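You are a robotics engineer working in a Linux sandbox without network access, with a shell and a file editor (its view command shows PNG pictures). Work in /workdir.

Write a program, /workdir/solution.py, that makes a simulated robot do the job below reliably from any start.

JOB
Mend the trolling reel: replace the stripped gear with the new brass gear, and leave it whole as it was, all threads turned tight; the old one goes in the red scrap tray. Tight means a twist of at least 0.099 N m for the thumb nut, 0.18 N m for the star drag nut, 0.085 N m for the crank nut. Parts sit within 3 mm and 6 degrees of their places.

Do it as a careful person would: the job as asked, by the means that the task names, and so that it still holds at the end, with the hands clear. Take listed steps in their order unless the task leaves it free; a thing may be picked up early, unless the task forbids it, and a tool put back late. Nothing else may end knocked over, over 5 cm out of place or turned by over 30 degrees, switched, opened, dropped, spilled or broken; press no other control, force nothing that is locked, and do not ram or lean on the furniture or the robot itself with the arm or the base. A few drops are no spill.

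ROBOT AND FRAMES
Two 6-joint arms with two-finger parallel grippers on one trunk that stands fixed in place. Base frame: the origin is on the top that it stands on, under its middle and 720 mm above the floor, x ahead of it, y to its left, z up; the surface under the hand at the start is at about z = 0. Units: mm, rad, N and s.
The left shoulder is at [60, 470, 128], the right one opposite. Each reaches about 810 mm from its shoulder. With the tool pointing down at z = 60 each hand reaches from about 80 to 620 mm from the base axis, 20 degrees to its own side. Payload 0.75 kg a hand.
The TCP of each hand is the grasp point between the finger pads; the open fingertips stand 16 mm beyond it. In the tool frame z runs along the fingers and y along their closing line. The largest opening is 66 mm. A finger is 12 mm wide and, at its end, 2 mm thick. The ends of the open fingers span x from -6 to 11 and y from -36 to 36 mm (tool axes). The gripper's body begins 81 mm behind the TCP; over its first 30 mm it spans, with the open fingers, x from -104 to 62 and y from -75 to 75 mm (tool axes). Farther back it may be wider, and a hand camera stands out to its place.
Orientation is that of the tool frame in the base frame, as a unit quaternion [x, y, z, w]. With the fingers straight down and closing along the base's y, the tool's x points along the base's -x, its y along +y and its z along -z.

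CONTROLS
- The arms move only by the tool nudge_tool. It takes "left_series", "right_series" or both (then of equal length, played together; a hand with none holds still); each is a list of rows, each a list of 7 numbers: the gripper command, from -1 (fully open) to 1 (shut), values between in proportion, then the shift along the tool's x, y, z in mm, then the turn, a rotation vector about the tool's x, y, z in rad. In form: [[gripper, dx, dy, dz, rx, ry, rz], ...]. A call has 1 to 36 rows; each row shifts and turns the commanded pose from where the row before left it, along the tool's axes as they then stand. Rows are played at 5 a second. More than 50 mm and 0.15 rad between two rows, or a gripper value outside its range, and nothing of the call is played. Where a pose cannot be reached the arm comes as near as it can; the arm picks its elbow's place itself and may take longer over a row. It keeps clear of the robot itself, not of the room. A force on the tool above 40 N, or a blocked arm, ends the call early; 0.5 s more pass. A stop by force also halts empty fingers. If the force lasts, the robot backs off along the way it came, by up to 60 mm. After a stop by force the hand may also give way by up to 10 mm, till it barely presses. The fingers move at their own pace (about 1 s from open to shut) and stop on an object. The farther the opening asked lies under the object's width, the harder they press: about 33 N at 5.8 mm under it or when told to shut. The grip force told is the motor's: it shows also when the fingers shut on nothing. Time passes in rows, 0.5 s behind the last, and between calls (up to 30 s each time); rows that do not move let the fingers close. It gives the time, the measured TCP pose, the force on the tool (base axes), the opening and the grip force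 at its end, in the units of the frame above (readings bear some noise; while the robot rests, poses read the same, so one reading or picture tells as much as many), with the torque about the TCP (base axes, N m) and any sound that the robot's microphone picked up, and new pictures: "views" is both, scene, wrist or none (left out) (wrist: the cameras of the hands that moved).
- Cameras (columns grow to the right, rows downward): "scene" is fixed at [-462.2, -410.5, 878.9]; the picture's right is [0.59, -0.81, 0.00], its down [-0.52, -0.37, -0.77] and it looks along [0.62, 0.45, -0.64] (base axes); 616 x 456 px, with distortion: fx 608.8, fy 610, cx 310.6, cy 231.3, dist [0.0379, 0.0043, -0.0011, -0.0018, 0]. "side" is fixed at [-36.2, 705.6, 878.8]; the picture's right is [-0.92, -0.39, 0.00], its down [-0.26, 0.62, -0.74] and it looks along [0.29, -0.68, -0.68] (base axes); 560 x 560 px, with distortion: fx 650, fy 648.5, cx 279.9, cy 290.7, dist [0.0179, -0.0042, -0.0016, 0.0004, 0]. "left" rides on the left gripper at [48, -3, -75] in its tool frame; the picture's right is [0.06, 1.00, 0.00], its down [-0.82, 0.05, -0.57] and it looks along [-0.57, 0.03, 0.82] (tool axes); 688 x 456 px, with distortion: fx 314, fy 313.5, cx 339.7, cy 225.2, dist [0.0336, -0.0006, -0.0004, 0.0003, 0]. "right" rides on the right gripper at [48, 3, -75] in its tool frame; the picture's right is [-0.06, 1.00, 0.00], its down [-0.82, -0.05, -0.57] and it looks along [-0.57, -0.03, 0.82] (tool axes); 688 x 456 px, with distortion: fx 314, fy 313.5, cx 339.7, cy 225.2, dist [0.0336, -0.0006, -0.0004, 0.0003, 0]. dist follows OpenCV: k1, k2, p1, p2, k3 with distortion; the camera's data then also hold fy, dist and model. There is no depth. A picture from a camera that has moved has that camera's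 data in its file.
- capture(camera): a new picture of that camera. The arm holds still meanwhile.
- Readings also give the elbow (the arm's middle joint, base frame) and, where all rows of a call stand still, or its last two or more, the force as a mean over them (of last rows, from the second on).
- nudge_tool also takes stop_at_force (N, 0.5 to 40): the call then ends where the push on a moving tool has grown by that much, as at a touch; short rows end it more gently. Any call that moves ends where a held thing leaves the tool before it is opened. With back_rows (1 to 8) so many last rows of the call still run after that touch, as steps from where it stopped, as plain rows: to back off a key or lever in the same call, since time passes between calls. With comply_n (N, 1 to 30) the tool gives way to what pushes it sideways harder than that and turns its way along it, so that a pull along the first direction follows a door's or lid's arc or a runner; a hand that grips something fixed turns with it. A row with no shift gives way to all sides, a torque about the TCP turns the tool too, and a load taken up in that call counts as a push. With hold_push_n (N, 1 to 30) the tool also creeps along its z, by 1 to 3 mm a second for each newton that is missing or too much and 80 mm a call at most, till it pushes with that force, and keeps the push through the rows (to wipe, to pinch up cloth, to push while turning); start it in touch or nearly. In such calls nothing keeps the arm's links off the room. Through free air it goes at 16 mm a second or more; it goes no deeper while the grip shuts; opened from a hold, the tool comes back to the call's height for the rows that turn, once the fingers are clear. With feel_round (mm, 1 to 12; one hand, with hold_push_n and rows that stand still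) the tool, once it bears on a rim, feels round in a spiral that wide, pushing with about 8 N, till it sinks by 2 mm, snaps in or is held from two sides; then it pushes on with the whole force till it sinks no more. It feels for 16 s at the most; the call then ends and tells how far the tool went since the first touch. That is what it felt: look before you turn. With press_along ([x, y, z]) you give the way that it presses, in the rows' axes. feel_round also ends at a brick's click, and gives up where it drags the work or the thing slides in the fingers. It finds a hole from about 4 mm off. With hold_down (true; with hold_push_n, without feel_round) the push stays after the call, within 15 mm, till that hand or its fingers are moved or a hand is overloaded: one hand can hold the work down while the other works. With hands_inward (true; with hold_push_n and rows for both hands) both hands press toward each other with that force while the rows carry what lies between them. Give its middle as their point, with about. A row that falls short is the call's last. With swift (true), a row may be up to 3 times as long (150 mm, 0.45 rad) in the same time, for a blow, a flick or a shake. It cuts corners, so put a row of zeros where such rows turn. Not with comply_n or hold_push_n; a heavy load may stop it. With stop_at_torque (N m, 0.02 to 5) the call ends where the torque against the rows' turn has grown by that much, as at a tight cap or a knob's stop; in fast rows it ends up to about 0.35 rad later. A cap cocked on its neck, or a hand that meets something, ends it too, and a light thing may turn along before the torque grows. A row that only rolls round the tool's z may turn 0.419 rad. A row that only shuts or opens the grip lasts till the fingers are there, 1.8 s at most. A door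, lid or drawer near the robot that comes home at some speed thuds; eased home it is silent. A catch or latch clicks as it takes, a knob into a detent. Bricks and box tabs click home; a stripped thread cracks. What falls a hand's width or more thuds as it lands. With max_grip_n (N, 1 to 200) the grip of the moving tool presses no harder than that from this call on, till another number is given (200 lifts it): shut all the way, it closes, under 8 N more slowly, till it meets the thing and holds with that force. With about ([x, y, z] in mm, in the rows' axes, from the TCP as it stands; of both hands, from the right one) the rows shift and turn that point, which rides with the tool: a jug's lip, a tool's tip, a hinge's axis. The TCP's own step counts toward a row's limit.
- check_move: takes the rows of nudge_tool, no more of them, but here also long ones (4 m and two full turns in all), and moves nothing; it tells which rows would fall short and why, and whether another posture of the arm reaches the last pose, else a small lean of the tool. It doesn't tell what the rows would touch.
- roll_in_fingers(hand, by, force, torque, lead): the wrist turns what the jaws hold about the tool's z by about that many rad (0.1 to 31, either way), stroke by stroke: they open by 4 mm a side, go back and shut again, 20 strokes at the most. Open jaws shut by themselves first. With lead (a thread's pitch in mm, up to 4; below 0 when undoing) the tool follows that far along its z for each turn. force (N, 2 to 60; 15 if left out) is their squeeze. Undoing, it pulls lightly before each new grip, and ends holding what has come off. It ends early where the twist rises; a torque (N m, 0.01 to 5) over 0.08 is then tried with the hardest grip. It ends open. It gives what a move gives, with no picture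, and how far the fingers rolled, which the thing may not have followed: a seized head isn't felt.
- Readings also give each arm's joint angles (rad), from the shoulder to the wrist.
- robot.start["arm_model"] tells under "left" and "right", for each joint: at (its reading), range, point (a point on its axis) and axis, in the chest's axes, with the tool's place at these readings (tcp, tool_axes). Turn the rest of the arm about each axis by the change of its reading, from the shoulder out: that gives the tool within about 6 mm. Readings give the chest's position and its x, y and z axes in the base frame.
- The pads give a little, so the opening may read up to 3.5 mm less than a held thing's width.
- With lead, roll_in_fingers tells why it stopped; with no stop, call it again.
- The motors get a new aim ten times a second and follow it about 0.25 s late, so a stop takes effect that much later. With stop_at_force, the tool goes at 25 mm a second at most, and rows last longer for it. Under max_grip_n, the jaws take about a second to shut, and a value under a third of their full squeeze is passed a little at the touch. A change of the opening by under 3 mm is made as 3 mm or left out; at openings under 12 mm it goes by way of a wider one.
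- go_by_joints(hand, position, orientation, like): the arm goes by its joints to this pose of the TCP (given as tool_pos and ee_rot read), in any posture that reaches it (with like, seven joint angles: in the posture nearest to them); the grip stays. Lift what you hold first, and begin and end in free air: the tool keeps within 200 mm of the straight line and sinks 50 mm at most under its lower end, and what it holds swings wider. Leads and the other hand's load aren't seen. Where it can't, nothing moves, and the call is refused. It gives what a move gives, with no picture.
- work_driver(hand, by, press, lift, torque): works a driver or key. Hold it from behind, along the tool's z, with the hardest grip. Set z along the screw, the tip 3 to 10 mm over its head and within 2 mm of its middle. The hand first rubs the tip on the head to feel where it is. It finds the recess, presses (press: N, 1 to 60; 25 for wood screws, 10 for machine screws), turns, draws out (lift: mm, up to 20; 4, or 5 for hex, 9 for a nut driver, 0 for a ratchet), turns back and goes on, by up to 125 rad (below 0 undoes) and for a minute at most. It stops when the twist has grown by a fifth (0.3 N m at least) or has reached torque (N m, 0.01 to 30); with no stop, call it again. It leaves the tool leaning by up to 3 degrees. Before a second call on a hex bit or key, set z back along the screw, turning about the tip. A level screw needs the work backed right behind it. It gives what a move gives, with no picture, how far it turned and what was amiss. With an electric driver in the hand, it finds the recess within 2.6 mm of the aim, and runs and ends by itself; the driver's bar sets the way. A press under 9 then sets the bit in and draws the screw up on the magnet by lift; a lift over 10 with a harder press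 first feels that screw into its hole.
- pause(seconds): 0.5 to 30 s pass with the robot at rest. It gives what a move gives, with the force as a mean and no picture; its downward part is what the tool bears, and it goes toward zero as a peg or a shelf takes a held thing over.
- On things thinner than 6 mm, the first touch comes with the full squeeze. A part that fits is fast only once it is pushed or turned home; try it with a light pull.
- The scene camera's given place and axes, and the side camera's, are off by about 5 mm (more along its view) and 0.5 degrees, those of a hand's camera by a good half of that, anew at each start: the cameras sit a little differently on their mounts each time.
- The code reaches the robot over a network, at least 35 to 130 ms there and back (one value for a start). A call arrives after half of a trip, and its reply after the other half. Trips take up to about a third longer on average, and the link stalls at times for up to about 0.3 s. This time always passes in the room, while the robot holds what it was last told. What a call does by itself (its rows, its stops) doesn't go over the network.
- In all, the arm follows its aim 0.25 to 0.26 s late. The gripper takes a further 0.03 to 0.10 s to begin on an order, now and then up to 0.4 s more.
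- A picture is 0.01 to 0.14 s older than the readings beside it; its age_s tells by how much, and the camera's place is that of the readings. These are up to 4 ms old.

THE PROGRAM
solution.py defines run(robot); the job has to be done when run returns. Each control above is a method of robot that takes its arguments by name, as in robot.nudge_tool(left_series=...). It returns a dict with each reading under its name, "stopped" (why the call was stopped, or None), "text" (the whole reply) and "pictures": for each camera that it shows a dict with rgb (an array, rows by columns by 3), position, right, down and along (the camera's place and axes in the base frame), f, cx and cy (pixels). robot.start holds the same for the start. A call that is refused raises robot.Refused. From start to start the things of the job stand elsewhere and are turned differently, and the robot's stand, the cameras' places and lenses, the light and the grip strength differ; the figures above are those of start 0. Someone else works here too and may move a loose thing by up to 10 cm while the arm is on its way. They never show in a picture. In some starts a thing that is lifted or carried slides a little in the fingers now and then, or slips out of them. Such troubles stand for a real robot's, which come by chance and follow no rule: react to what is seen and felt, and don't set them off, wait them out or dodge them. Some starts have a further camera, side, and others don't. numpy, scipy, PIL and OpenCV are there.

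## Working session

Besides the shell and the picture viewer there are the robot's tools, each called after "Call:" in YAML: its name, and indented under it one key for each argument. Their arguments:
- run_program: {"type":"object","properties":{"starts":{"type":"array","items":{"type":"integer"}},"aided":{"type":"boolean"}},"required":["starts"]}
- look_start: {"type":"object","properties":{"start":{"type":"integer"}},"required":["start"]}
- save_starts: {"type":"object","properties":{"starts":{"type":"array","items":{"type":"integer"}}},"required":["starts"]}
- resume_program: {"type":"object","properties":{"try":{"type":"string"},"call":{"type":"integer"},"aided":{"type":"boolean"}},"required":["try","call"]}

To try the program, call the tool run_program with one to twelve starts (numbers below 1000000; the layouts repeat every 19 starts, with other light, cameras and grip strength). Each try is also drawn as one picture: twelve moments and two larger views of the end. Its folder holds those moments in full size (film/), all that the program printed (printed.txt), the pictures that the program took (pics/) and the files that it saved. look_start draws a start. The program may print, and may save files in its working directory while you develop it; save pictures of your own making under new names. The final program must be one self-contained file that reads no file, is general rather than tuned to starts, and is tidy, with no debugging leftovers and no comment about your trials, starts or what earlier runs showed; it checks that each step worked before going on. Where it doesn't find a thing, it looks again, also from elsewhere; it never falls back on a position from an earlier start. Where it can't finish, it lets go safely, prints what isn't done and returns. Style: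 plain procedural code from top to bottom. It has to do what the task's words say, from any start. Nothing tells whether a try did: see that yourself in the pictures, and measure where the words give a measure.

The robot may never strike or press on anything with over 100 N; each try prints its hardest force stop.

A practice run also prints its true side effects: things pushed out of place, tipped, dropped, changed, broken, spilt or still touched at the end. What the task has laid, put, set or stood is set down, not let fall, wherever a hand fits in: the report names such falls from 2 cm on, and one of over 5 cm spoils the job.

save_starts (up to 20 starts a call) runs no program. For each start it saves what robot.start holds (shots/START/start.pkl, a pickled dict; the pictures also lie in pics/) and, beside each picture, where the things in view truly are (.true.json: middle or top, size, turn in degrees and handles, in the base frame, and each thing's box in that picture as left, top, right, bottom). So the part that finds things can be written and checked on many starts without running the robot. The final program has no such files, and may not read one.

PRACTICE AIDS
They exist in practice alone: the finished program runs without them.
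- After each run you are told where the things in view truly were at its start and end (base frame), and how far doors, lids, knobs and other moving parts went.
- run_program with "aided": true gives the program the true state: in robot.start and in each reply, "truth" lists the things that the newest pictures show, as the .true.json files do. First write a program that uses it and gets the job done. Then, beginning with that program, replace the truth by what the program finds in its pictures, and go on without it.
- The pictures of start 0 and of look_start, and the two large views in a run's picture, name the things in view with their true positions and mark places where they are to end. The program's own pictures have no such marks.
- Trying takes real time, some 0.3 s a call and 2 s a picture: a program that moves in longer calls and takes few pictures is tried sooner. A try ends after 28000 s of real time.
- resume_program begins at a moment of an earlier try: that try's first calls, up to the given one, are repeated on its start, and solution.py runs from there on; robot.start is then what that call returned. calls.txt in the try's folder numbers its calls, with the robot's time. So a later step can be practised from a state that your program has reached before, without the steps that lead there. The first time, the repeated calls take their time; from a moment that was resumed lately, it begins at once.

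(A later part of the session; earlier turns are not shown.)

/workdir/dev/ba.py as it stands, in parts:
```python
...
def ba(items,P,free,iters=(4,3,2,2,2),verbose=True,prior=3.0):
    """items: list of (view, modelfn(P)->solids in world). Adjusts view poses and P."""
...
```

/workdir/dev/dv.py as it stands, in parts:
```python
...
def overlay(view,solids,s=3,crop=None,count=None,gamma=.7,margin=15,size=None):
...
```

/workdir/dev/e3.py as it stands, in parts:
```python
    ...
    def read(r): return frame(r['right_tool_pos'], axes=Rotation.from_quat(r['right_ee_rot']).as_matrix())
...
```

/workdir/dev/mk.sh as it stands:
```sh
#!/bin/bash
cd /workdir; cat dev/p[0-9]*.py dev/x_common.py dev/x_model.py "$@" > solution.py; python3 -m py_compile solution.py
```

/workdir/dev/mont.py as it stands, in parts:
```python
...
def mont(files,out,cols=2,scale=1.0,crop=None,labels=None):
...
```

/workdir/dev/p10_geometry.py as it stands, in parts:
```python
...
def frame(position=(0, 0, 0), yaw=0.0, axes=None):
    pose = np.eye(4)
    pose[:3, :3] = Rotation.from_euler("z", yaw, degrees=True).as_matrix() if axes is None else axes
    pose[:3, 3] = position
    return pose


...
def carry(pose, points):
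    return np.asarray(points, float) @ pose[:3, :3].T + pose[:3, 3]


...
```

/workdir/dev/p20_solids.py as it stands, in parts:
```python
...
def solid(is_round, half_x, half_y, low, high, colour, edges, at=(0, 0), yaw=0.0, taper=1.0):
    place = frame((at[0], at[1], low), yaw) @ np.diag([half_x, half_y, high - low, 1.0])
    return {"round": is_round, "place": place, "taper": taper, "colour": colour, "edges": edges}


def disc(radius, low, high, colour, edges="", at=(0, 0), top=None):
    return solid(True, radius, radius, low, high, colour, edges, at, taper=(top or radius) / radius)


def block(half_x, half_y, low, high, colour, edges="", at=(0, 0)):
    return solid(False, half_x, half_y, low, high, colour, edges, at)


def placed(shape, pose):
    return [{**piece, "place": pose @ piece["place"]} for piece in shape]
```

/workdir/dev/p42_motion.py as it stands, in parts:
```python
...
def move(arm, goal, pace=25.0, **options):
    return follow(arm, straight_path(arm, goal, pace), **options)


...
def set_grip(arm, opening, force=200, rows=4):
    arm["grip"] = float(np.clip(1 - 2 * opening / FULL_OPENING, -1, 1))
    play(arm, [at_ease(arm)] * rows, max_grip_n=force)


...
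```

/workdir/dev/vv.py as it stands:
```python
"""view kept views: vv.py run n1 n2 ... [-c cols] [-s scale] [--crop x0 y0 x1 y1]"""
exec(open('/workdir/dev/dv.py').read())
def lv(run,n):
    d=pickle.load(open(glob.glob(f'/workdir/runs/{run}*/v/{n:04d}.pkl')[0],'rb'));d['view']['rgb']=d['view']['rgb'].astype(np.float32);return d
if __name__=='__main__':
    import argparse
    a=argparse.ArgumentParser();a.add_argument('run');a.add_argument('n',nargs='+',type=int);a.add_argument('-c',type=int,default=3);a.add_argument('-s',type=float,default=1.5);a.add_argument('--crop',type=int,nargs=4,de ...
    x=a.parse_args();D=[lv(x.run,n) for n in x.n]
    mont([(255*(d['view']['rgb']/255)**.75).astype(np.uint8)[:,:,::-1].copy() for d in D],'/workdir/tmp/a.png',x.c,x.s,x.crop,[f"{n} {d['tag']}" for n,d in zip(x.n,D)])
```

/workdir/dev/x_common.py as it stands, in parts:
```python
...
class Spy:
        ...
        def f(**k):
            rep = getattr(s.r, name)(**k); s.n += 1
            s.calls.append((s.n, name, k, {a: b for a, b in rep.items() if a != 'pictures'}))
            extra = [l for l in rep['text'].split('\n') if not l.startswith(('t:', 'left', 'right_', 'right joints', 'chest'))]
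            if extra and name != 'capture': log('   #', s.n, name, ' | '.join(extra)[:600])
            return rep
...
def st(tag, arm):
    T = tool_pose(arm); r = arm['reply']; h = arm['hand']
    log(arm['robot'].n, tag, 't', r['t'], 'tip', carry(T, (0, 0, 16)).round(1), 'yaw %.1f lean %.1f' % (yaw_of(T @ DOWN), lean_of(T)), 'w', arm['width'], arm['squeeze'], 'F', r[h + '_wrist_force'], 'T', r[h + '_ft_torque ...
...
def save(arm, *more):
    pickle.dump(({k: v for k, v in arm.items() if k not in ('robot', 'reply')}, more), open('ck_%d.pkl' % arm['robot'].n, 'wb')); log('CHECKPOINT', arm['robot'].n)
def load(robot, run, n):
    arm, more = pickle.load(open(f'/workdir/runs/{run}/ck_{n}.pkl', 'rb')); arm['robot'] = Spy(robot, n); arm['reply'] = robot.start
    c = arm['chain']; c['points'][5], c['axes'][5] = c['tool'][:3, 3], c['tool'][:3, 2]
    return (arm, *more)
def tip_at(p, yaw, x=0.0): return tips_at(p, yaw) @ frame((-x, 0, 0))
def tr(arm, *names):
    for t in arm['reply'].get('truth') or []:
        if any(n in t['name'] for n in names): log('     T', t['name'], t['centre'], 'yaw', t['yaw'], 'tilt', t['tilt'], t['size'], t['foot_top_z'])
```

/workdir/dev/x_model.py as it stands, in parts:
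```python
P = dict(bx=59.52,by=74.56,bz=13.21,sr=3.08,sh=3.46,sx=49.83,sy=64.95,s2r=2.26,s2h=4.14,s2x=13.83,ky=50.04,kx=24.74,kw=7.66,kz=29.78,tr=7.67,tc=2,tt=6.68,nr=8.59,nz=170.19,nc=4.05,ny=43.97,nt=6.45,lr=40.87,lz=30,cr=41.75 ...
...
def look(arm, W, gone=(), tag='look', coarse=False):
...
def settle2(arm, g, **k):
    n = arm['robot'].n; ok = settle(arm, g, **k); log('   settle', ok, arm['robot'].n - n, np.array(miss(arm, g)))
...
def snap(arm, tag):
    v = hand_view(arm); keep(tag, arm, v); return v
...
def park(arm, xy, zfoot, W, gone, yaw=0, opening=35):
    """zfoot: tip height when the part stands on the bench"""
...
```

```bash
cd /workdir; cut -c1-150 runs/014_start0/log.txt | grep -v "back t\|settle True\|grip t\|pulled t\|T reel\|T crank\|T new\|T star\|eased\|113.0\] yaw -90"; ls runs/014_start0/v | tr '\n' ' '
```

```text
273 over park share 0.81 212 [ 1.98  1.12  0.65  0.41 -0.09  0.12] err [-1.73  0.32 -0.09  0.32  2.59 -6.82]
275 low park share 0.68 179 [ 1.39 -1.28  1.58 -1.2   0.1  -0.24] err [-1.78 -0.16 -0.42  0.15  3.94 -6.75]
280 above t 616.7 tip [ 140.7 -240.5   15.3] yaw 0.1 lean 0.5 w 50.7 12.3 F [-1.7, -0.4, -0.4] T [-0.23, 0.16, -0.09] q6 1.35
282 down t 619.6 tip [ 139.8 -243.     6.7] yaw 0.3 lean 2.3 w 50.7 12.8 F [-4.2, -8.6, 10.5] T [0.19, -0.06, 0.03] q6 1.34
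290 shaft 0 share 0.86 275 [-0.56  0.54 -0.56 -0.21 -0.1   0.02] err [-1.55  0.45 -0.23  0.39  3.02 -6.77]
292 shaft 90 share 0.81 234 [-0.52  0.05 -0.42  0.18  0.24  0.09] err [-1.61  0.4  -0.13  0.55  2.92 -6.84]
294 shaft 0 share 0.86 333 [-0.92 -0.35  0.94 -0.21 -0.19  0.06] err [-1.47  0.33 -0.22  0.46  3.15 -6.76]
296 shaft 45 share 0.81 248 [ 0.04 -0.03 -0.17 -0.19 -0.19 -0.33] err [-1.48  0.38 -0.25  0.4   3.18 -6.59]
299 look share 0.87 170 [ 0.83  1.16 -0.74 -0.49 -0.16  0.19] err [-1.53  0.65 -0.41  0.26  3.1  -6.78]
303 look share 0.93 126 [ 0.51  0.05 -0.14 -0.31  0.07  0.09] err [-1.63  0.61 -0.39  0.28  3.12 -6.87]
304 at t 662.5 tip [ 133.2 -141.3  112.1] yaw -81.3 lean 0.1 w 25.2 0.0 F [1.3, 7.3, 2.2] T [-0.27, 0.0, 0.0] q6 2.89
307 rolled t 669.2 tip [ 132.5 -141.5  113. ] yaw -109.4 lean 0.3 w 14.6 15.5 F [0.4, 1.4, 0.3] T [0.09, 0.11, -0.09] q6 -2.90
     T thumb nut [133.0, -141.0, 114.0] yaw -135.0 tilt 0 [16.0, 16.0, 18.0] [105.0, 123.0]
321 rolled t 699.9 tip [ 132.8 -140.4  114.8] yaw -108.7 lean 0.7 w 14.3 15.7 F [0.3, -0.9, 0.1] T [0.09, -0.07, -0.06] q6 -2.90
     T thumb nut [133.0, -141.0, 114.0] yaw -174.0 tilt 0 [16.0, 16.0, 18.0] [105.0, 123.0]
328 rolled t 715.6 tip [ 132.8 -140.8  115.4] yaw -109.2 lean 0.9 w 15.1 12.5 F [1.1, 3.7, 0.4] T [-0.34, 0.01, 0.0] q6 -2.89
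     T thumb nut [133.0, -141.0, 115.0] yaw 148.0 tilt 0 [16.0, 16.0, 18.0] [106.0, 124.0]
335 rolled t 731.4 tip [ 132.7 -140.8  116.4] yaw -109.7 lean 0.3 w 15.1 12.6 F [0.1, -0.8, 0.5] T [0.02, 0.0, -0.02] q6 -2.89
     T thumb nut [133.0, -141.0, 116.0] yaw 121.0 tilt 0 [16.0, 16.0, 18.0] [107.0, 125.0]
343 rolled t 748.9 tip [ 132.7 -140.6  116. ] yaw -109.3 lean 0.3 w 14.6 12.3 F [-1.4, -4.5, 0.4] T [0.07, -0.09, -0.04] q6 -2.91
     T thumb nut [133.0, -141.0, 117.0] yaw 92.0 tilt 0 [16.0, 16.0, 18.0] [108.0, 126.0]
358 rolled t 781.6 tip [ 132.6 -141.2  118. ] yaw -109.0 lean 0.1 w 14.3 14.6 F [-0.7, 5.1, 5.9] T [-0.51, -0.05, -0.02] q6 -2.91
     T thumb nut [133.0, -141.0, 117.0] yaw 52.0 tilt 0 [16.0, 16.0, 18.0] [108.0, 126.0]
364 rolled t 795.2 tip [ 132.7 -140.8  118.7] yaw -110.1 lean 0.3 w 15.1 12.9 F [0.8, 3.2, 0.1] T [-0.1, 0.14, -0.05] q6 -2.89
     T thumb nut [133.0, -141.0, 125.0] yaw 20.0 tilt 1 [16.0, 16.0, 18.0] [116.0, 135.0]
True
371 over park share 0.85 127 [ 2.69 -2.81 -2.01  0.23  0.67  0.43] err [-1.66  0.38 -0.05  0.31  3.26 -6.86]
373 low park share 0.85 41 [ 0.45 -2.03  0.18 -0.02 -0.05 -0.39] err [-1.71  0.35 -0.04  0.37  3.23 -6.59]
375 above t 822.5 tip [  -0.1 -199.9   13.6] yaw 0.5 lean 0.2 w 14.8 16.0 F [0.1, -2.6, 0.9] T [-0.34, -0.01, -0.08] q6 1.90
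     T thumb nut [3.0, -202.0, 13.0] yaw 124.0 tilt 0 [16.0, 16.0, 18.0] [4.0, 22.0]
377 down t 825.4 tip [   0.3 -201.1    5.1] yaw 0.9 lean 1.6 w 14.8 15.1 F [1.9, -9.7, 10.7] T [0.15, -0.06, 0.11] q6 1.90
     T thumb nut [3.0, -204.0, 9.0] yaw 121.0 tilt 0 [16.0, 16.0, 18.0] [0.0, 18.0]
     T thumb nut [3.0, -204.0, 9.0] yaw 121.0 tilt 0 [16.0, 16.0, 18.0] [0.0, 18.0]
386 look share 0.81 223 [-0.95  0.7  -0.24 -0.31 -0.29  0.25] err [-1.38  0.5  -0.27  0.25  3.07 -6.73]
398 look share 0.88 245 [-0.24  0.93  0.28 -0.45 -0.12  0.09] err [-1.35  0.69 -0.54  0.2   3.29 -6.67]
402 at t 870.5 tip [132.7 -79.  111.6] yaw -79.4 lean 0.0 w 24.7 0.1 F [-1.5, -4.3, -3.7] T [0.24, -0.02, -0.01] q6 2.89
405 rolled t 877.2 tip [133.4 -79.4 112.6] yaw -107.3 lean 0.2 w 14.6 15.5 F [-0.7, 1.3, -0.9] T [-0.16, -0.17, -0.03] q6 -2.91
     T thumb nut [133.0, -79.0, 114.0] yaw -132.0 tilt 0 [16.0, 16.0, 18.0] [105.0, 123.0]
     T thumb nut [3.0, -204.0, 9.0] yaw 121.0 tilt 0 [16.0, 16.0, 18.0] [0.0, 18.0]
411 rolled t 890.9 tip [133.8 -79.2 113.6] yaw -108.0 lean 0.6 w 14.6 14.9 F [0.9, -1.5, 0.4] T [0.21, -0.05, -0.05] q6 -2.90
     T thumb nut [133.0, -79.0, 114.0] yaw -172.0 tilt 0 [16.0, 16.0, 18.0] [105.0, 123.0]
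     T thumb nut [3.0, -204.0, 9.0] yaw 121.0 tilt 0 [16.0, 16.0, 18.0] [0.0, 18.0]
417 rolled t 904.8 tip [134.1 -78.8 114.8] yaw -108.3 lean 0.9 w 15.1 11.7 F [0.4, 3.2, 2.5] T [-0.36, 0.02, -0.06] q6 -2.90
     T thumb nut [133.0, -79.0, 115.0] yaw 158.0 tilt 0 [16.0, 16.0, 18.0] [106.0, 124.0]
     T thumb nut [3.0, -204.0, 9.0] yaw 121.0 tilt 0 [16.0, 16.0, 18.0] [0.0, 18.0]
425 rolled t 922.7 tip [133.9 -78.6 116.9] yaw -107.8 lean 0.3 w 14.6 16.3 F [1.0, 1.8, 0.0] T [0.03, 0.1, -0.07] q6 -2.90
     T thumb nut [133.0, -79.0, 116.0] yaw 131.0 tilt 0 [16.0, 16.0, 18.0] [107.0, 125.0]
     T thumb nut [3.0, -204.0, 9.0] yaw 121.0 tilt 0 [16.0, 16.0, 18.0] [0.0, 18.0]
433 rolled t 941.0 tip [134.1 -78.8 116.2] yaw -107.6 lean 0.2 w 14.3 16.0 F [-0.1, 1.0, -0.3] T [-0.13, 0.05, 0.01] q6 -2.90
     T thumb nut [133.0, -79.0, 117.0] yaw 98.0 tilt 0 [16.0, 16.0, 18.0] [108.0, 126.0]
     T thumb nut [3.0, -204.0, 9.0] yaw 121.0 tilt 0 [16.0, 16.0, 18.0] [0.0, 18.0]
440 rolled t 956.9 tip [133.9 -79.  118.6] yaw -108.8 lean 0.1 w 15.1 12.5 F [1.8, 5.2, 1.4] T [-0.26, 0.15, -0.06] q6 -2.88
     T thumb nut [133.0, -79.0, 117.0] yaw 66.0 tilt 0 [16.0, 16.0, 18.0] [108.0, 126.0]
     T thumb nut [3.0, -204.0, 9.0] yaw 121.0 tilt 0 [16.0, 16.0, 18.0] [0.0, 18.0]
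447 rolled t 973.0 tip [133.7 -78.6 118.1] yaw -107.8 lean 0.1 w 14.6 16.1 F [-0.7, -0.1, -0.4] T [0.01, -0.06, -0.05] q6 -2.90
     T thumb nut [133.0, -78.0, 125.0] yaw 43.0 tilt 1 [16.0, 16.0, 18.0] [116.0, 134.0]
     T thumb nut [3.0, -204.0, 9.0] yaw 121.0 tilt 0 [16.0, 16.0, 18.0] [0.0, 18.0]
True
454 over park share 0.87 272 [ 2.28 -0.1   0.68  0.3   0.08  0.2 ] err [-1.74  0.31 -0.19  0.19  2.99 -6.71]
456 low park share 0.64 164 [ 1.13 -1.22  1.83 -2.03 -0.21  0.04] err [-1.82 -0.08 -0.22 -0.1   3.64 -6.84]
461 above t 1004.2 tip [  90.7 -289.8   13.2] yaw -0.1 lean 0.3 w 14.6 16.1 F [-1.1, 0.6, -4.0] T [0.16, -0.13, 0.07] q6 1.52
     T thumb nut [95.0, -290.0, 12.0] yaw 151.0 tilt 0 [16.0, 16.0, 18.0] [3.0, 21.0]
     T thumb nut [3.0, -204.0, 9.0] yaw 121.0 tilt 0 [16.0, 16.0, 18.0] [0.0, 18.0]
463 down t 1007.3 tip [  90.1 -291.8    4.8] yaw -0.3 lean 2.0 w 14.3 14.9 F [-2.0, -7.0, 16.2] T [-0.04, 0.02, -0.07] q6 1.52
     T thumb nut [95.0, -292.0, 9.0] yaw 155.0 tilt 0 [16.0, 16.0, 18.0] [0.0, 18.0]
     T thumb nut [3.0, -204.0, 9.0] yaw 121.0 tilt 0 [16.0, 16.0, 18.0] [0.0, 18.0]
     T thumb nut [95.0, -292.0, 9.0] yaw 155.0 tilt 0 [16.0, 16.0, 18.0] [0.0, 18.0]
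     T thumb nut [3.0, -204.0, 9.0] yaw 121.0 tilt 0 [16.0, 16.0, 18.0] [0.0, 18.0]
472 cover 0 share 0.95 256 [-0.4   1.26 -0.97  0.25  0.21  0.1 ] err [-1.61  0.47 -0.18  0.46  2.83 -6.85]
474 cover 90 share 0.93 179 [-0.75  0.33 -0.27  0.25  0.4   0.33] err [-1.62  0.45 -0.17  0.63  2.83 -6.99]
476 cover 0 share 0.87 275 [-0.56  0.    0.91 -0.53 -0.09 -0.06] err [-1.54  0.49 -0.39  0.5   3.24 -6.88]
CHECKPOINT 476
0273.pkl 0275.pkl 0281.pkl 0285.pkl 0287.pkl 0290.pkl 0292.pkl 0294.pkl 0296.pkl 0299.pkl 0303.pkl 0306.pkl 0367.pkl 0371.pkl 0373.pkl 0376.pkl 0380.pkl 0382.pkl 0386.pkl 0398.pkl 0404.pkl 0450.pkl 0454.pkl 0456.pkl 0462.pkl 0466.pkl 0468.pkl 0472.pkl 0474.pkl 0476.pkl 
```

```bash
cd /workdir; python3 dev/vv.py 014 287 292 294 306 367 382 472 474 476 -s 1.7 -c 3 --crop 190 0 500 230
```

```text
(no output)
```

View /workdir/tmp/a.png

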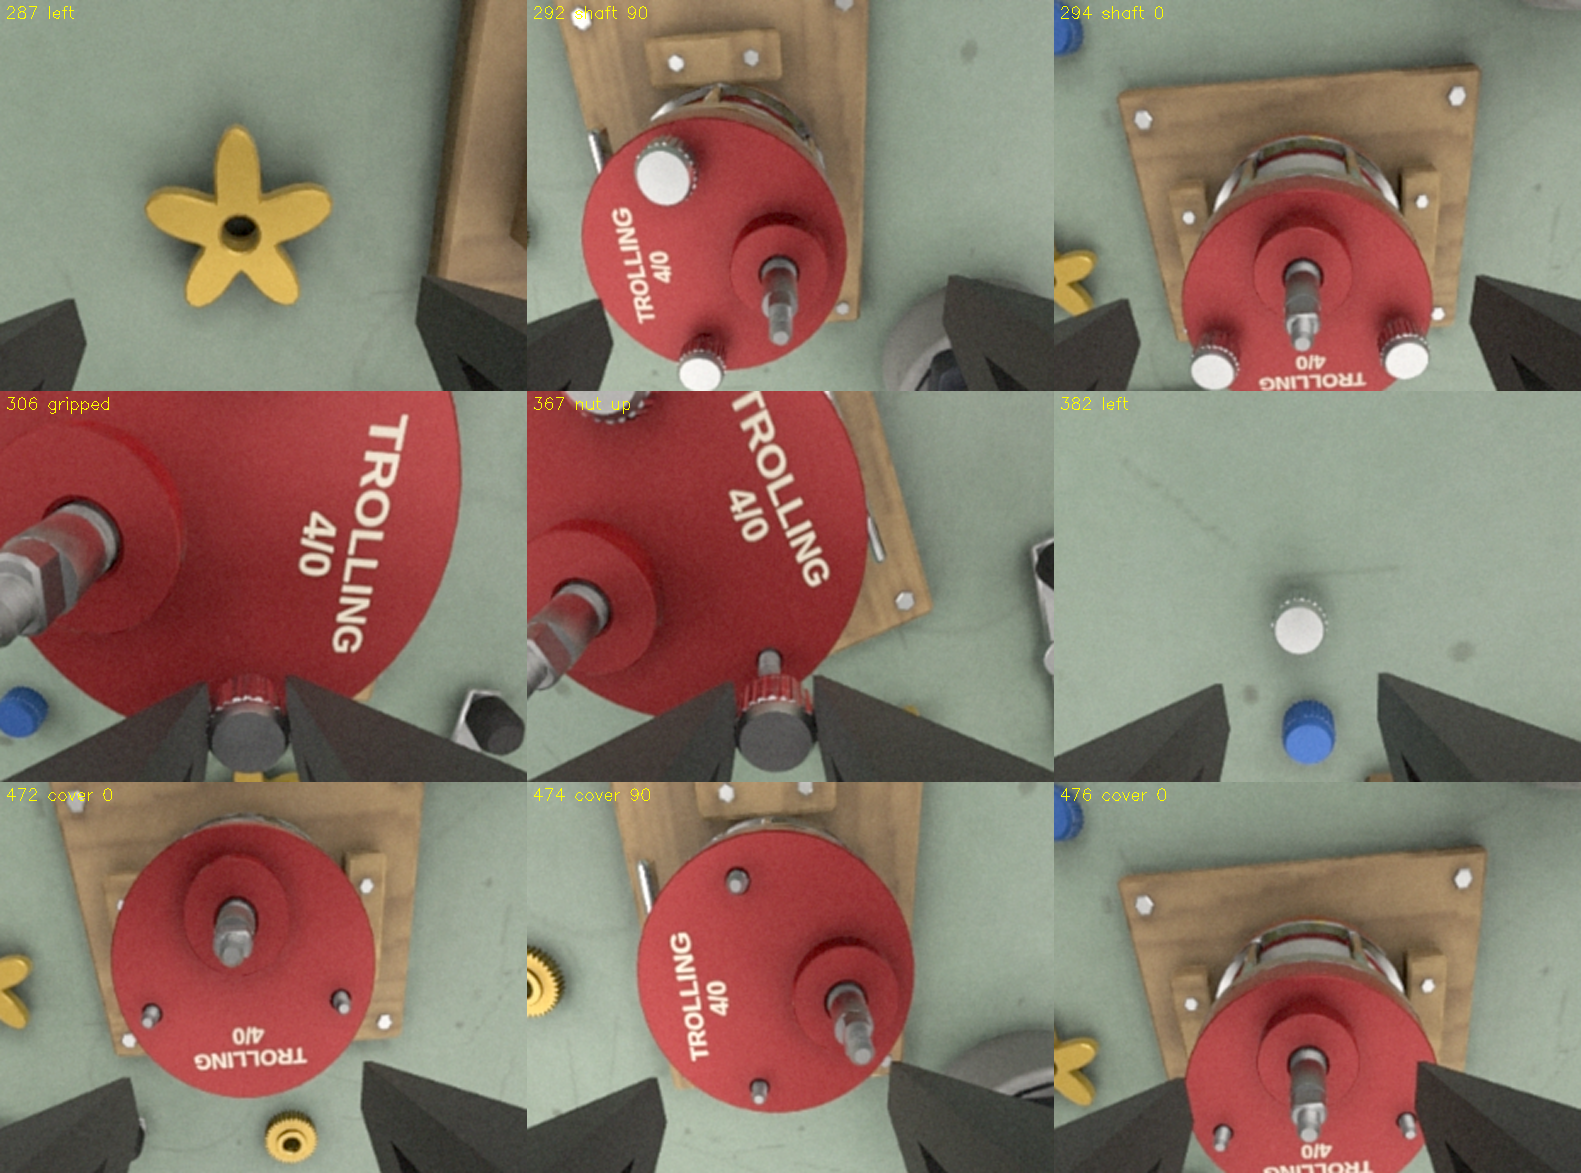

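```bash
cd /workdir
cat > dev/e11.py <<'E'
def run(robot):
    arm, W = load(robot, '014_start0', 476); robot = arm['robot']; gone = ('nut', 'crank', 'star', 't1', 't-1')
    move(arm, tip_at(carry(W, (-20, 0, 170)), 90, 3)); look(arm, W, gone)
    settle2(arm, tip_at(carry(W, (-20, 0, 125)), 90, 3)); look(arm, W, gone)
    settle2(arm, tip_at(carry(W, (-20, 0, 106.5)), 90, 3)); st('at', arm)
    set_grip(arm, 0, 25, 6); st('grip', arm); snap(arm, 'cover gripped')
    for z in (120, 140, 190):
        move(arm, tip_at(carry(W, (-20, 0, z)), 90, 3), 3); st('up', arm); snap(arm, 'cover up'); tr(arm, 'cover', 'gear')
    gone += ('cover',)
    park(arm, (190, -340), 22.5, W, gone, 90, 44)
    set_grip(arm, 66)
    for yaw, z, off in ((0, 190, 0), (90, 175, 0), (0, 165, -35), (-70, 165, -10), (45, 165, 20), (135, 165, -20), (90, 120, -20), (0, 120, -20)):
        move(arm, tip_at(carry(W, (-20, 0, z)), yaw, off)); look(arm, W, gone, f'inside {yaw}')
    tr(arm, '')
    save(arm, W)
E
dev/mk.sh dev/e11.py
```

```text
(no output)
```

Call:
resume_program:
  try: "014_start0"
  call: 476
  aided: true

```text
start 0: the program crashed; ended at 1162 s after 60 calls; force stops 0; side effects: none; picture: runs/015_start0/film.png
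truly, at the start (base frame, mm): new brass gear middle [245.0, -94.0, 8.0], turned -46.0 degrees; reel side cover middle [125.0, -110.0, 100.0], turned -90.0 degrees; reel crank middle [105.0, -110.0, 154.0], turned -90.0 degrees; thumb nut middle [133.0, -79.0, 113.0], turned -90.0 degrees; thumb nut middle [133.0, -141.0, 113.0], turned -90.0 degrees; star drag nut middle [105.0, -112.0, 123.0], turned -90.0 degrees; crank nut middle [105.0, -110.0, 153.0], turned -90.0 degrees; red scrap tray top [137.0, 147.0, 4.0], turned -85.0 degrees; rod handle leaflet middle [444.0, 630.0, 133.0], turned -90.0 degrees; reel leaflet middle [435.0, -146.0, 133.0], turned -107.0 degrees; reel seat middle [176.0, 765.0, 36.0], turned -74.0 degrees; blue trim ring middle [40.0, 633.0, 4.0], turned -121.0 degrees
truly, at the end (base frame, mm): new brass gear middle [245.0, -94.0, 8.0], turned -46.0 degrees; reel side cover middle [218.0, -341.0, 16.0], turned -90.0 degrees; reel crank middle [233.0, -231.0, 17.0], turned -90.0 degrees; thumb nut middle [95.0, -292.0, 9.0], turned 157.0 degrees; thumb nut middle [3.0, -204.0, 9.0], turned 130.0 degrees; star drag nut middle [142.0, -244.0, 7.0], turned -111.0 degrees; crank nut middle [42.0, -204.0, 8.0], turned 153.0 degrees; stripped gear middle [105.0, -110.0, 92.0], turned -90.0 degrees; red scrap tray top [137.0, 147.0, 4.0], turned -85.0 degrees; red scrap tray middle [137.0, 147.0, 13.0], turned -85.0 degrees; rod handle leaflet middle [444.0, 630.0, 133.0], turned -90.0 degrees; reel leaflet middle [435.0, -146.0, 133.0], turned -107.0 degrees; reel seat middle [176.0, 765.0, 36.0], turned -74.0 degrees; blue trim ring middle [40.0, 633.0, 4.0], turned -121.0 degrees
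Traceback (most recent call last):
  File "solution.py", line 763, in run
    tr(arm, '')
    ~~^^^^^^^^^
  File "solution.py", line 671, in tr
    if any(n in t['name'] for n in names): log('     T', t['name'], t['centre'], 'yaw', t['yaw'], 'tilt', t['tilt'], t['size'], t['foot_top_z'])
                                                                    ~^^^^^^^^^^
KeyError: 'centre'
```

```bash
cd /workdir; cut -c1-150 runs/015_start0/log.txt | grep -v "back t\|settle True\|pulled t\|T reel crank\|T crank\|T new\|T star\|eased\|T thumb"; python3 dev/vv.py 015 $(ls runs/015_start0/v | sed 's/.pkl//; s/^0*//' | sed -n '3p;5p;6p;11,19p') -s 1.3 -c 4 --crop 190 0 500 270
```

```text
478 look share 0.85 204 [-0.42 -0.02 -1.1   0.4   0.41  0.41] err [-1.64  0.46 -0.18  0.67  3.01 -7.11]
489 look share 0.83 229 [-0.04 -0.72  0.01  0.92  0.21  0.16] err [-1.73  0.12  0.17  0.73  2.69 -7.17]
495 at t 1073.5 tip [ 104.9 -107.1  106.8] yaw 90.1 lean 0.1 w 44.2 0.1 F [0.1, -0.5, 0.6] T [-0.28, 0.07, -0.01] q6 -0.00
496 grip t 1075.3 tip [ 104.9 -106.6  107. ] yaw 90.1 lean 0.1 w 29.1 22.2 F [-1.3, -5.6, -0.2] T [0.21, -0.11, 0.0] q6 -0.00
498 up t 1078.6 tip [ 104.7 -107.6  116.9] yaw 89.7 lean 0.3 w 29.1 22.5 F [0.5, -0.9, -3.7] T [0.26, 0.09, 0.0] q6 0.01
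     T reel side cover [125.0, -111.0, 110.0] yaw -90.0 tilt 0 [84.0, 84.0, 32.0] [94.0, 127.0]
500 up t 1082.6 tip [ 105.3 -107.1  140.1] yaw 90.1 lean 0.1 w 29.1 22.4 F [0.5, 1.8, -0.6] T [0.0, 0.09, -0.01] q6 -0.00
     T reel side cover [125.0, -110.0, 133.0] yaw -90.0 tilt 0 [84.0, 84.0, 32.0] [117.0, 149.0]
502 up t 1088.4 tip [ 104.7 -105.2  189.2] yaw 90.1 lean 0.1 w 29.1 22.5 F [1.7, 8.3, 2.8] T [-0.15, 0.11, -0.02] q6 -0.00
     T reel side cover [124.0, -108.0, 182.0] yaw -90.0 tilt 0 [84.0, 84.0, 32.0] [166.0, 199.0]
506 over park share 0.48 49 [ 3.3   0.79 -0.09  0.08 -0.16  0.17] err [-1.72  0.32 -0.25  0.24  2.85 -6.7 ]
508 low park share 0.90 105 [ 3.47  1.72  0.61  0.64 -0.15  0.05] err [-1.8   0.34 -0.41  0.11  2.7  -6.64]
511 above t 1104.5 tip [ 189.8 -339.8   28.1] yaw 90.0 lean 0.1 w 29.1 22.3 F [-0.9, 2.0, -1.6] T [-0.14, 0.04, 0.02] q6 -0.67
     T reel side cover [214.0, -341.0, 21.0] yaw -90.0 tilt 1 [84.0, 84.0, 32.0] [4.0, 38.0]
513 down t 1107.4 tip [ 187.5 -341.2   21. ] yaw 90.1 lean 2.2 w 29.4 23.4 F [-11.3, -9.2, 20.1] T [0.01, -0.41, 0.05] q6 -0.67
     T reel side cover [218.0, -341.0, 16.0] yaw -90.0 tilt 0 [84.0, 84.0, 32.0] [0.0, 32.0]
     T reel side cover [218.0, -341.0, 16.0] yaw -90.0 tilt 0 [84.0, 84.0, 32.0] [0.0, 32.0]
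522 inside 0 share 0.91 175 [-1.09  1.02  0.66 -0.62  0.07  0.  ] err [-1.56  0.31 -0.26  0.45  3.15 -6.82]
524 inside 90 share 0.89 138 [-0.6  -0.72 -1.49  0.28  0.28  0.2 ] err [-1.54  0.4  -0.15  0.53  3.08 -6.9 ]
526 inside 0 share 0.75 237 [-2.09 -0.65  1.14  0.02 -0.02 -0.09] err [-1.45  0.24 -0.2   0.65  3.23 -6.72]
528 inside -70 share 0.94 198 [ 1.32 -0.16 -0.91 -0.07 -0.4   0.12] err [-1.59  0.35 -0.15  0.36  3.11 -6.86]
530 inside 45 share 0.89 172 [-0.94  1.73  1.1  -0.34  0.22 -0.33] err [-1.55  0.31 -0.28  0.51  3.08 -6.61]
532 inside 135 share 0.80 127 [-0.47  0.88  0.46 -1.15 -0.09  0.6 ] err [-1.52  0.37 -0.26  0.44  3.23 -6.98]
534 inside 90 share 0.82 190 [ 0.66  0.18 -1.13  0.24  0.32 -0.04] err [-1.61  0.48 -0.18  0.48  2.97 -6.96]
536 inside 0 share 0.73 235 [-2.   -1.06  0.71 -0.08 -0.12 -0.13] err [-1.49  0.31 -0.15  0.6   3.2  -6.72]
     T reel side cover [218.0, -341.0, 16.0] yaw -90.0 tilt 0 [84.0, 84.0, 32.0] [0.0, 32.0]
     T stripped gear [105.0, -110.0, 92.0] yaw -90.0 tilt 0 [30.0, 30.0, 16.0] [84.0, 100.0]
```

View /workdir/tmp/a.png

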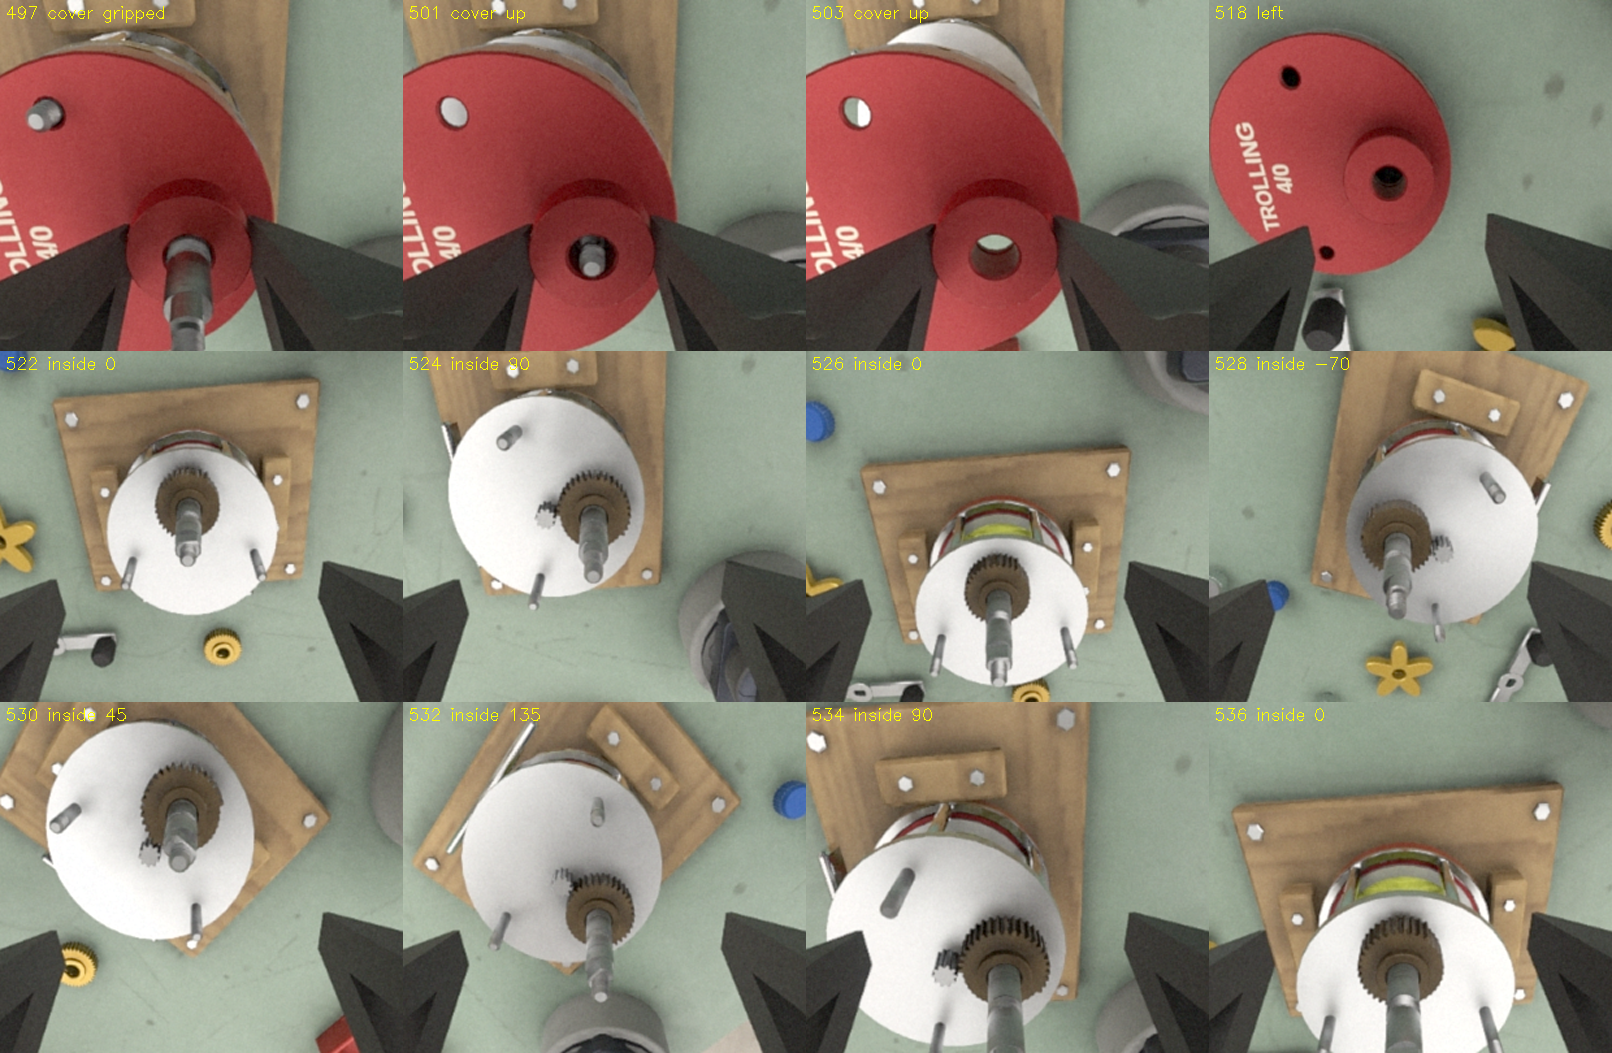

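```bash
cd /workdir
sed -i "s/log('     T', t\['name'\], t\['centre'\], 'yaw', t\['yaw'\], 'tilt', t\['tilt'\], t\['size'\], t\['foot_top_z'\])/log('     T', t['name'], t.get('centre'), 'yaw', t.get('yaw'), 'tilt', t.get('tilt'), t.get('foot_top_z'))/" dev/x_common.py
cat > tmp/z1.py <<'E'
exec(open('/workdir/dev/vv.py').read().split("if __name__")[0])
def cr(run,n,c,s=4):
    im=(255*(lv(run,n)['view']['rgb']/255)**.7).astype(np.uint8)[c[1]:c[3],c[0]:c[2],::-1]
    return cv2.resize(im,None,fx=s,fy=s,interpolation=cv2.INTER_CUBIC)
ims=[cr('015',534,(270,150,400,390),3),cr('015',536,(270,150,400,390),3),cr('014',306,(140,30,270,270),3),cr('015',497,(270,150,400,390),3)]
cv2.imwrite('tmp/a.png',np.hstack(ims))
E
python3 tmp/z1.py
```

```text
(no output)
```

View /workdir/tmp/a.png

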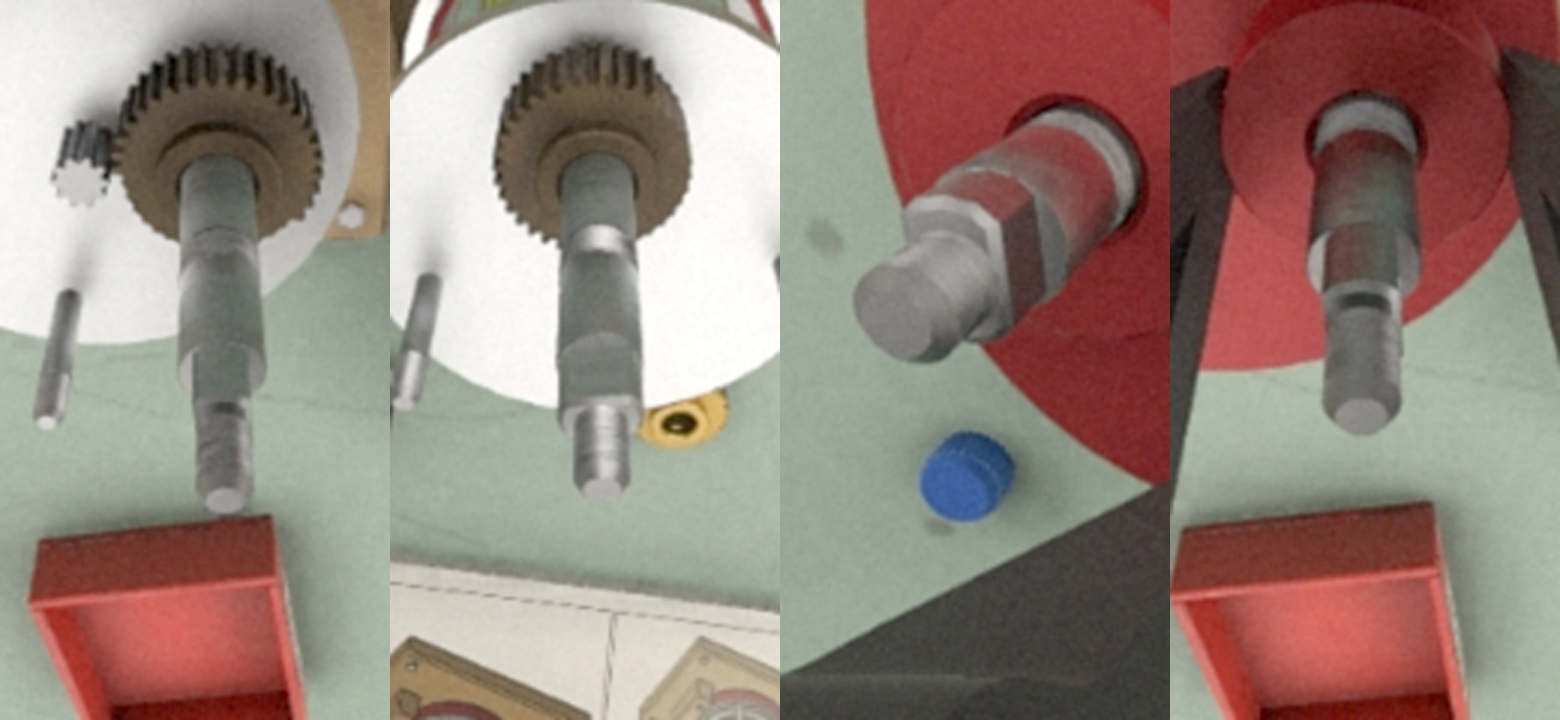

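```bash
cd /workdir; cat > dev/m1.py <<'E'
exec(open('/workdir/dev/ba.py').read())
exec(open('/workdir/dev/vv.py').read().split("if __name__")[0])
exec(open('/workdir/dev/x_model.py').read().split('def look')[0])
W=frame((125,-110,0))
P.update(pr=42,pz=84,pz0=80,r1=5,z1=137,fx=3,fy=4.4,fz=144,r2=2.9,z2=154,c2=1,t2=1.9,dr=2,dz=112,dc=.6,dt=1.4,gr=14.7,gz=96,hr=8,hz=100,qr=4.5,qz=96,br=5.6,er=3,oz=116,hubr=10,hubz=145,sbr=5.4)
def m2(p,gone=()):
    S=[block(p['bx'],p['by'],0,p['bz'],'wood','tb')]
    for sx in(-1,1):
        for sy in(-1,1):
            S+=[disc(p['sr'],p['bz'],p['bz']+p['sh'],'shiny','tb',(sx*p['sx'],sy*p['sy']))]
            S+=[disc(p['s2r'],p['kz'],p['kz']+p['s2h'],'shiny','tb',(sx*p['s2x'],sy*p['ky']))]
    for sy in(-1,1):
        S+=[block(p['kx'],p['kw'],p['bz'],p['kz'],'wood','tb',(0,sy*p['ky']))]
        if f't{sy}' not in gone: S+=[disc(p['tr'],104,p['tz']-p['tc'],'shiny','',(8,31*sy)),disc(p['tr'],p['tz']-p['tc'],p['tz'],'steel','t',(8,31*sy),p['tt'])]
        else: S+=[disc(p['dr'],84,p['dz']-p['dc'],'pin','s',(8,31*sy)),disc(p['dr'],p['dz']-p['dc'],p['dz'],'pin','t',(8,31*sy),p['dt'])]
        if f't{sy}' in gone and 'cover' not in gone: S+=[disc(p['er'],104,104.05,'hole','t',(8,31*sy))]
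        if 'crank' not in gone: S+=[disc(p['nr'],p['az1'],p['nz']-p['nc'],'black','s',(-20,p['ny']*sy)),disc(p['nr'],p['nz']-p['nc'],p['nz'],'black','tbs',(-20,p['ny']*sy),p['nt'])]
    S+=[disc(p['pr'],p['bz'],p['pz'],'plate','t' if 'cover' in gone else ''),block(3,36,45,60,'shiny','',(53,0)),block(6,11,45,60,'shiny','',(46,0))]
    S+=[disc(p['r1'],84,p['z1'],'pin','s',(-20,0)),block(p['fx'],p['fy'],p['z1'],p['fz'],'pin','',(-20,0)),disc(p['r2'],p['fz'],p['z2']-p['c2'],'pin','s',(-20,0)),disc(p['r2'],p['z2']-p['c2'],p['z2'],'pin','ts',(-20,0),p['t2'])]
    if 'cover' not in gone: S+=[disc(p['cr'],p['cz0'],p['cz1'],'red','tbs'),disc(p['or'],104,p['oz'],'red','tb',(-20,0)),disc(p['br'],p['oz'],p['oz']+.05,'hole','t',(-20,0))]
    else: S+=[disc(p['gr'],84,p['gz'],'dull','tbs',(-20,0)),disc(p['hr'],p['gz'],p['hz'],'dull','t',(-20,0)),disc(p['qr'],84,p['qz'],'pin','')]
    for k in range(5 if 'star' not in gone else 0):
        a=p['sa']+72*k
        S+=[solid(True,p['la'],p['lb'],p['lz0'],p['lz1'],'gold','tb',(-20+p['lc']*np.cos(np.radians(a)),p['lc']*np.sin(np.radians(a))),a)]
    if 'crank' not in gone: S+=[disc(p['hubr'],137,p['hubz'],'hub','t',(-20,0)),block(p['ax'],53,p['az0'],p['az1'],'shiny','tb',(-20,0))]
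    if 'nut' not in gone: S+=[disc(p['ur'],145,p['uz']-p['uc'],'blue','bs',(-20,0)),disc(p['ur'],p['uz']-p['uc'],p['uz'],'blue','ts',(-20,0),p['ut'])]
    return placed(S,W)
from functools import partial
G=[(),('nut',),('nut','crank'),('nut','crank','star'),('nut','crank','star','t1','t-1'),('nut','crank','star','t1','t-1','cover')]
F=[partial(m2,gone=g) for g in G]
sets=[(0,'008',(6,20,32,34)),(1,'011',(126,128,130)),(1,'012',(126,129)),(2,'012',(156,158,160,162,164,166,168)),(2,'013',(170,173,178)),(3,'014',(290,292,294,296,299,303,386,398)),(4,'014',(472,474,476)),(4,'015',(478,489)),(5,'015',(522,524,526,528,530,532,534,536))]
if __name__=='__main__':
    items=[(lv(r,n)['view'],F[k]) for k,r,ns in sets for n in ns if n not in(386,398)]
    free=[k for k in P if k not in('cz1','tz','tc','lr','lz','pz0','fx','fy','fz','z1','qr','qz','sbr','c2','dc','sa','pz')]
    ba(items,P,free,(4,3,3,2,2,2))
    pickle.dump((P,[v['pose'] for v,_ in items]),open('/workdir/tmp/ba1.pkl','wb'))
    mont([overlay(v,f(P),size=520) for v,f in [items[i] for i in (5,14,20,26,-2,-1)]],'/workdir/tmp/a.png',3,1)
E
time python3 dev/m1.py
```

```text
reach 4 rms 0.527 21958
reach 3 rms 0.413 21337
reach 3 rms 0.399 21582
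reach 2 rms 0.303 19787
reach 2 rms 0.295 20459
reach 2 rms 0.294 20670
bx=59.15 by=73.63 bz=14.61 sr=3.07 sh=3.82 sx=49.63 sy=64.27 s2r=2.40 s2h=2.83(±0.2) s2x=13.91 ky=49.90 kx=24.77 kw=7.34 kz=31.81 tr=7.67(±3.0) tt=6.67 nr=8.73 nz=169.65 nc=4.21 ny=44.12 nt=6.46 cr=41.69 cz0=87.64(±0.2) la=12.75 lb=6.13 lc=14.08 lz0=121.58 lz1=128.98 ax=7.05 az0=142.30 az1=142.43 ur=9.56 uz=160.07 uc=3.94(±0.2) ut=7.43 or=14.71 pr=41.99 r1=4.95 r2=2.80 z2=153.56 t2=1.73 dr=2.32 dz=113.07 dt=1.39 gr=15.04 gz=95.94 hr=8.40 hz=99.26(±0.2) br=6.05 er=3.38 oz=114.90 hubr=10.02 hubz=144.03
real	0m6.733s
user	0m12.360s
sys	0m0.526s
```

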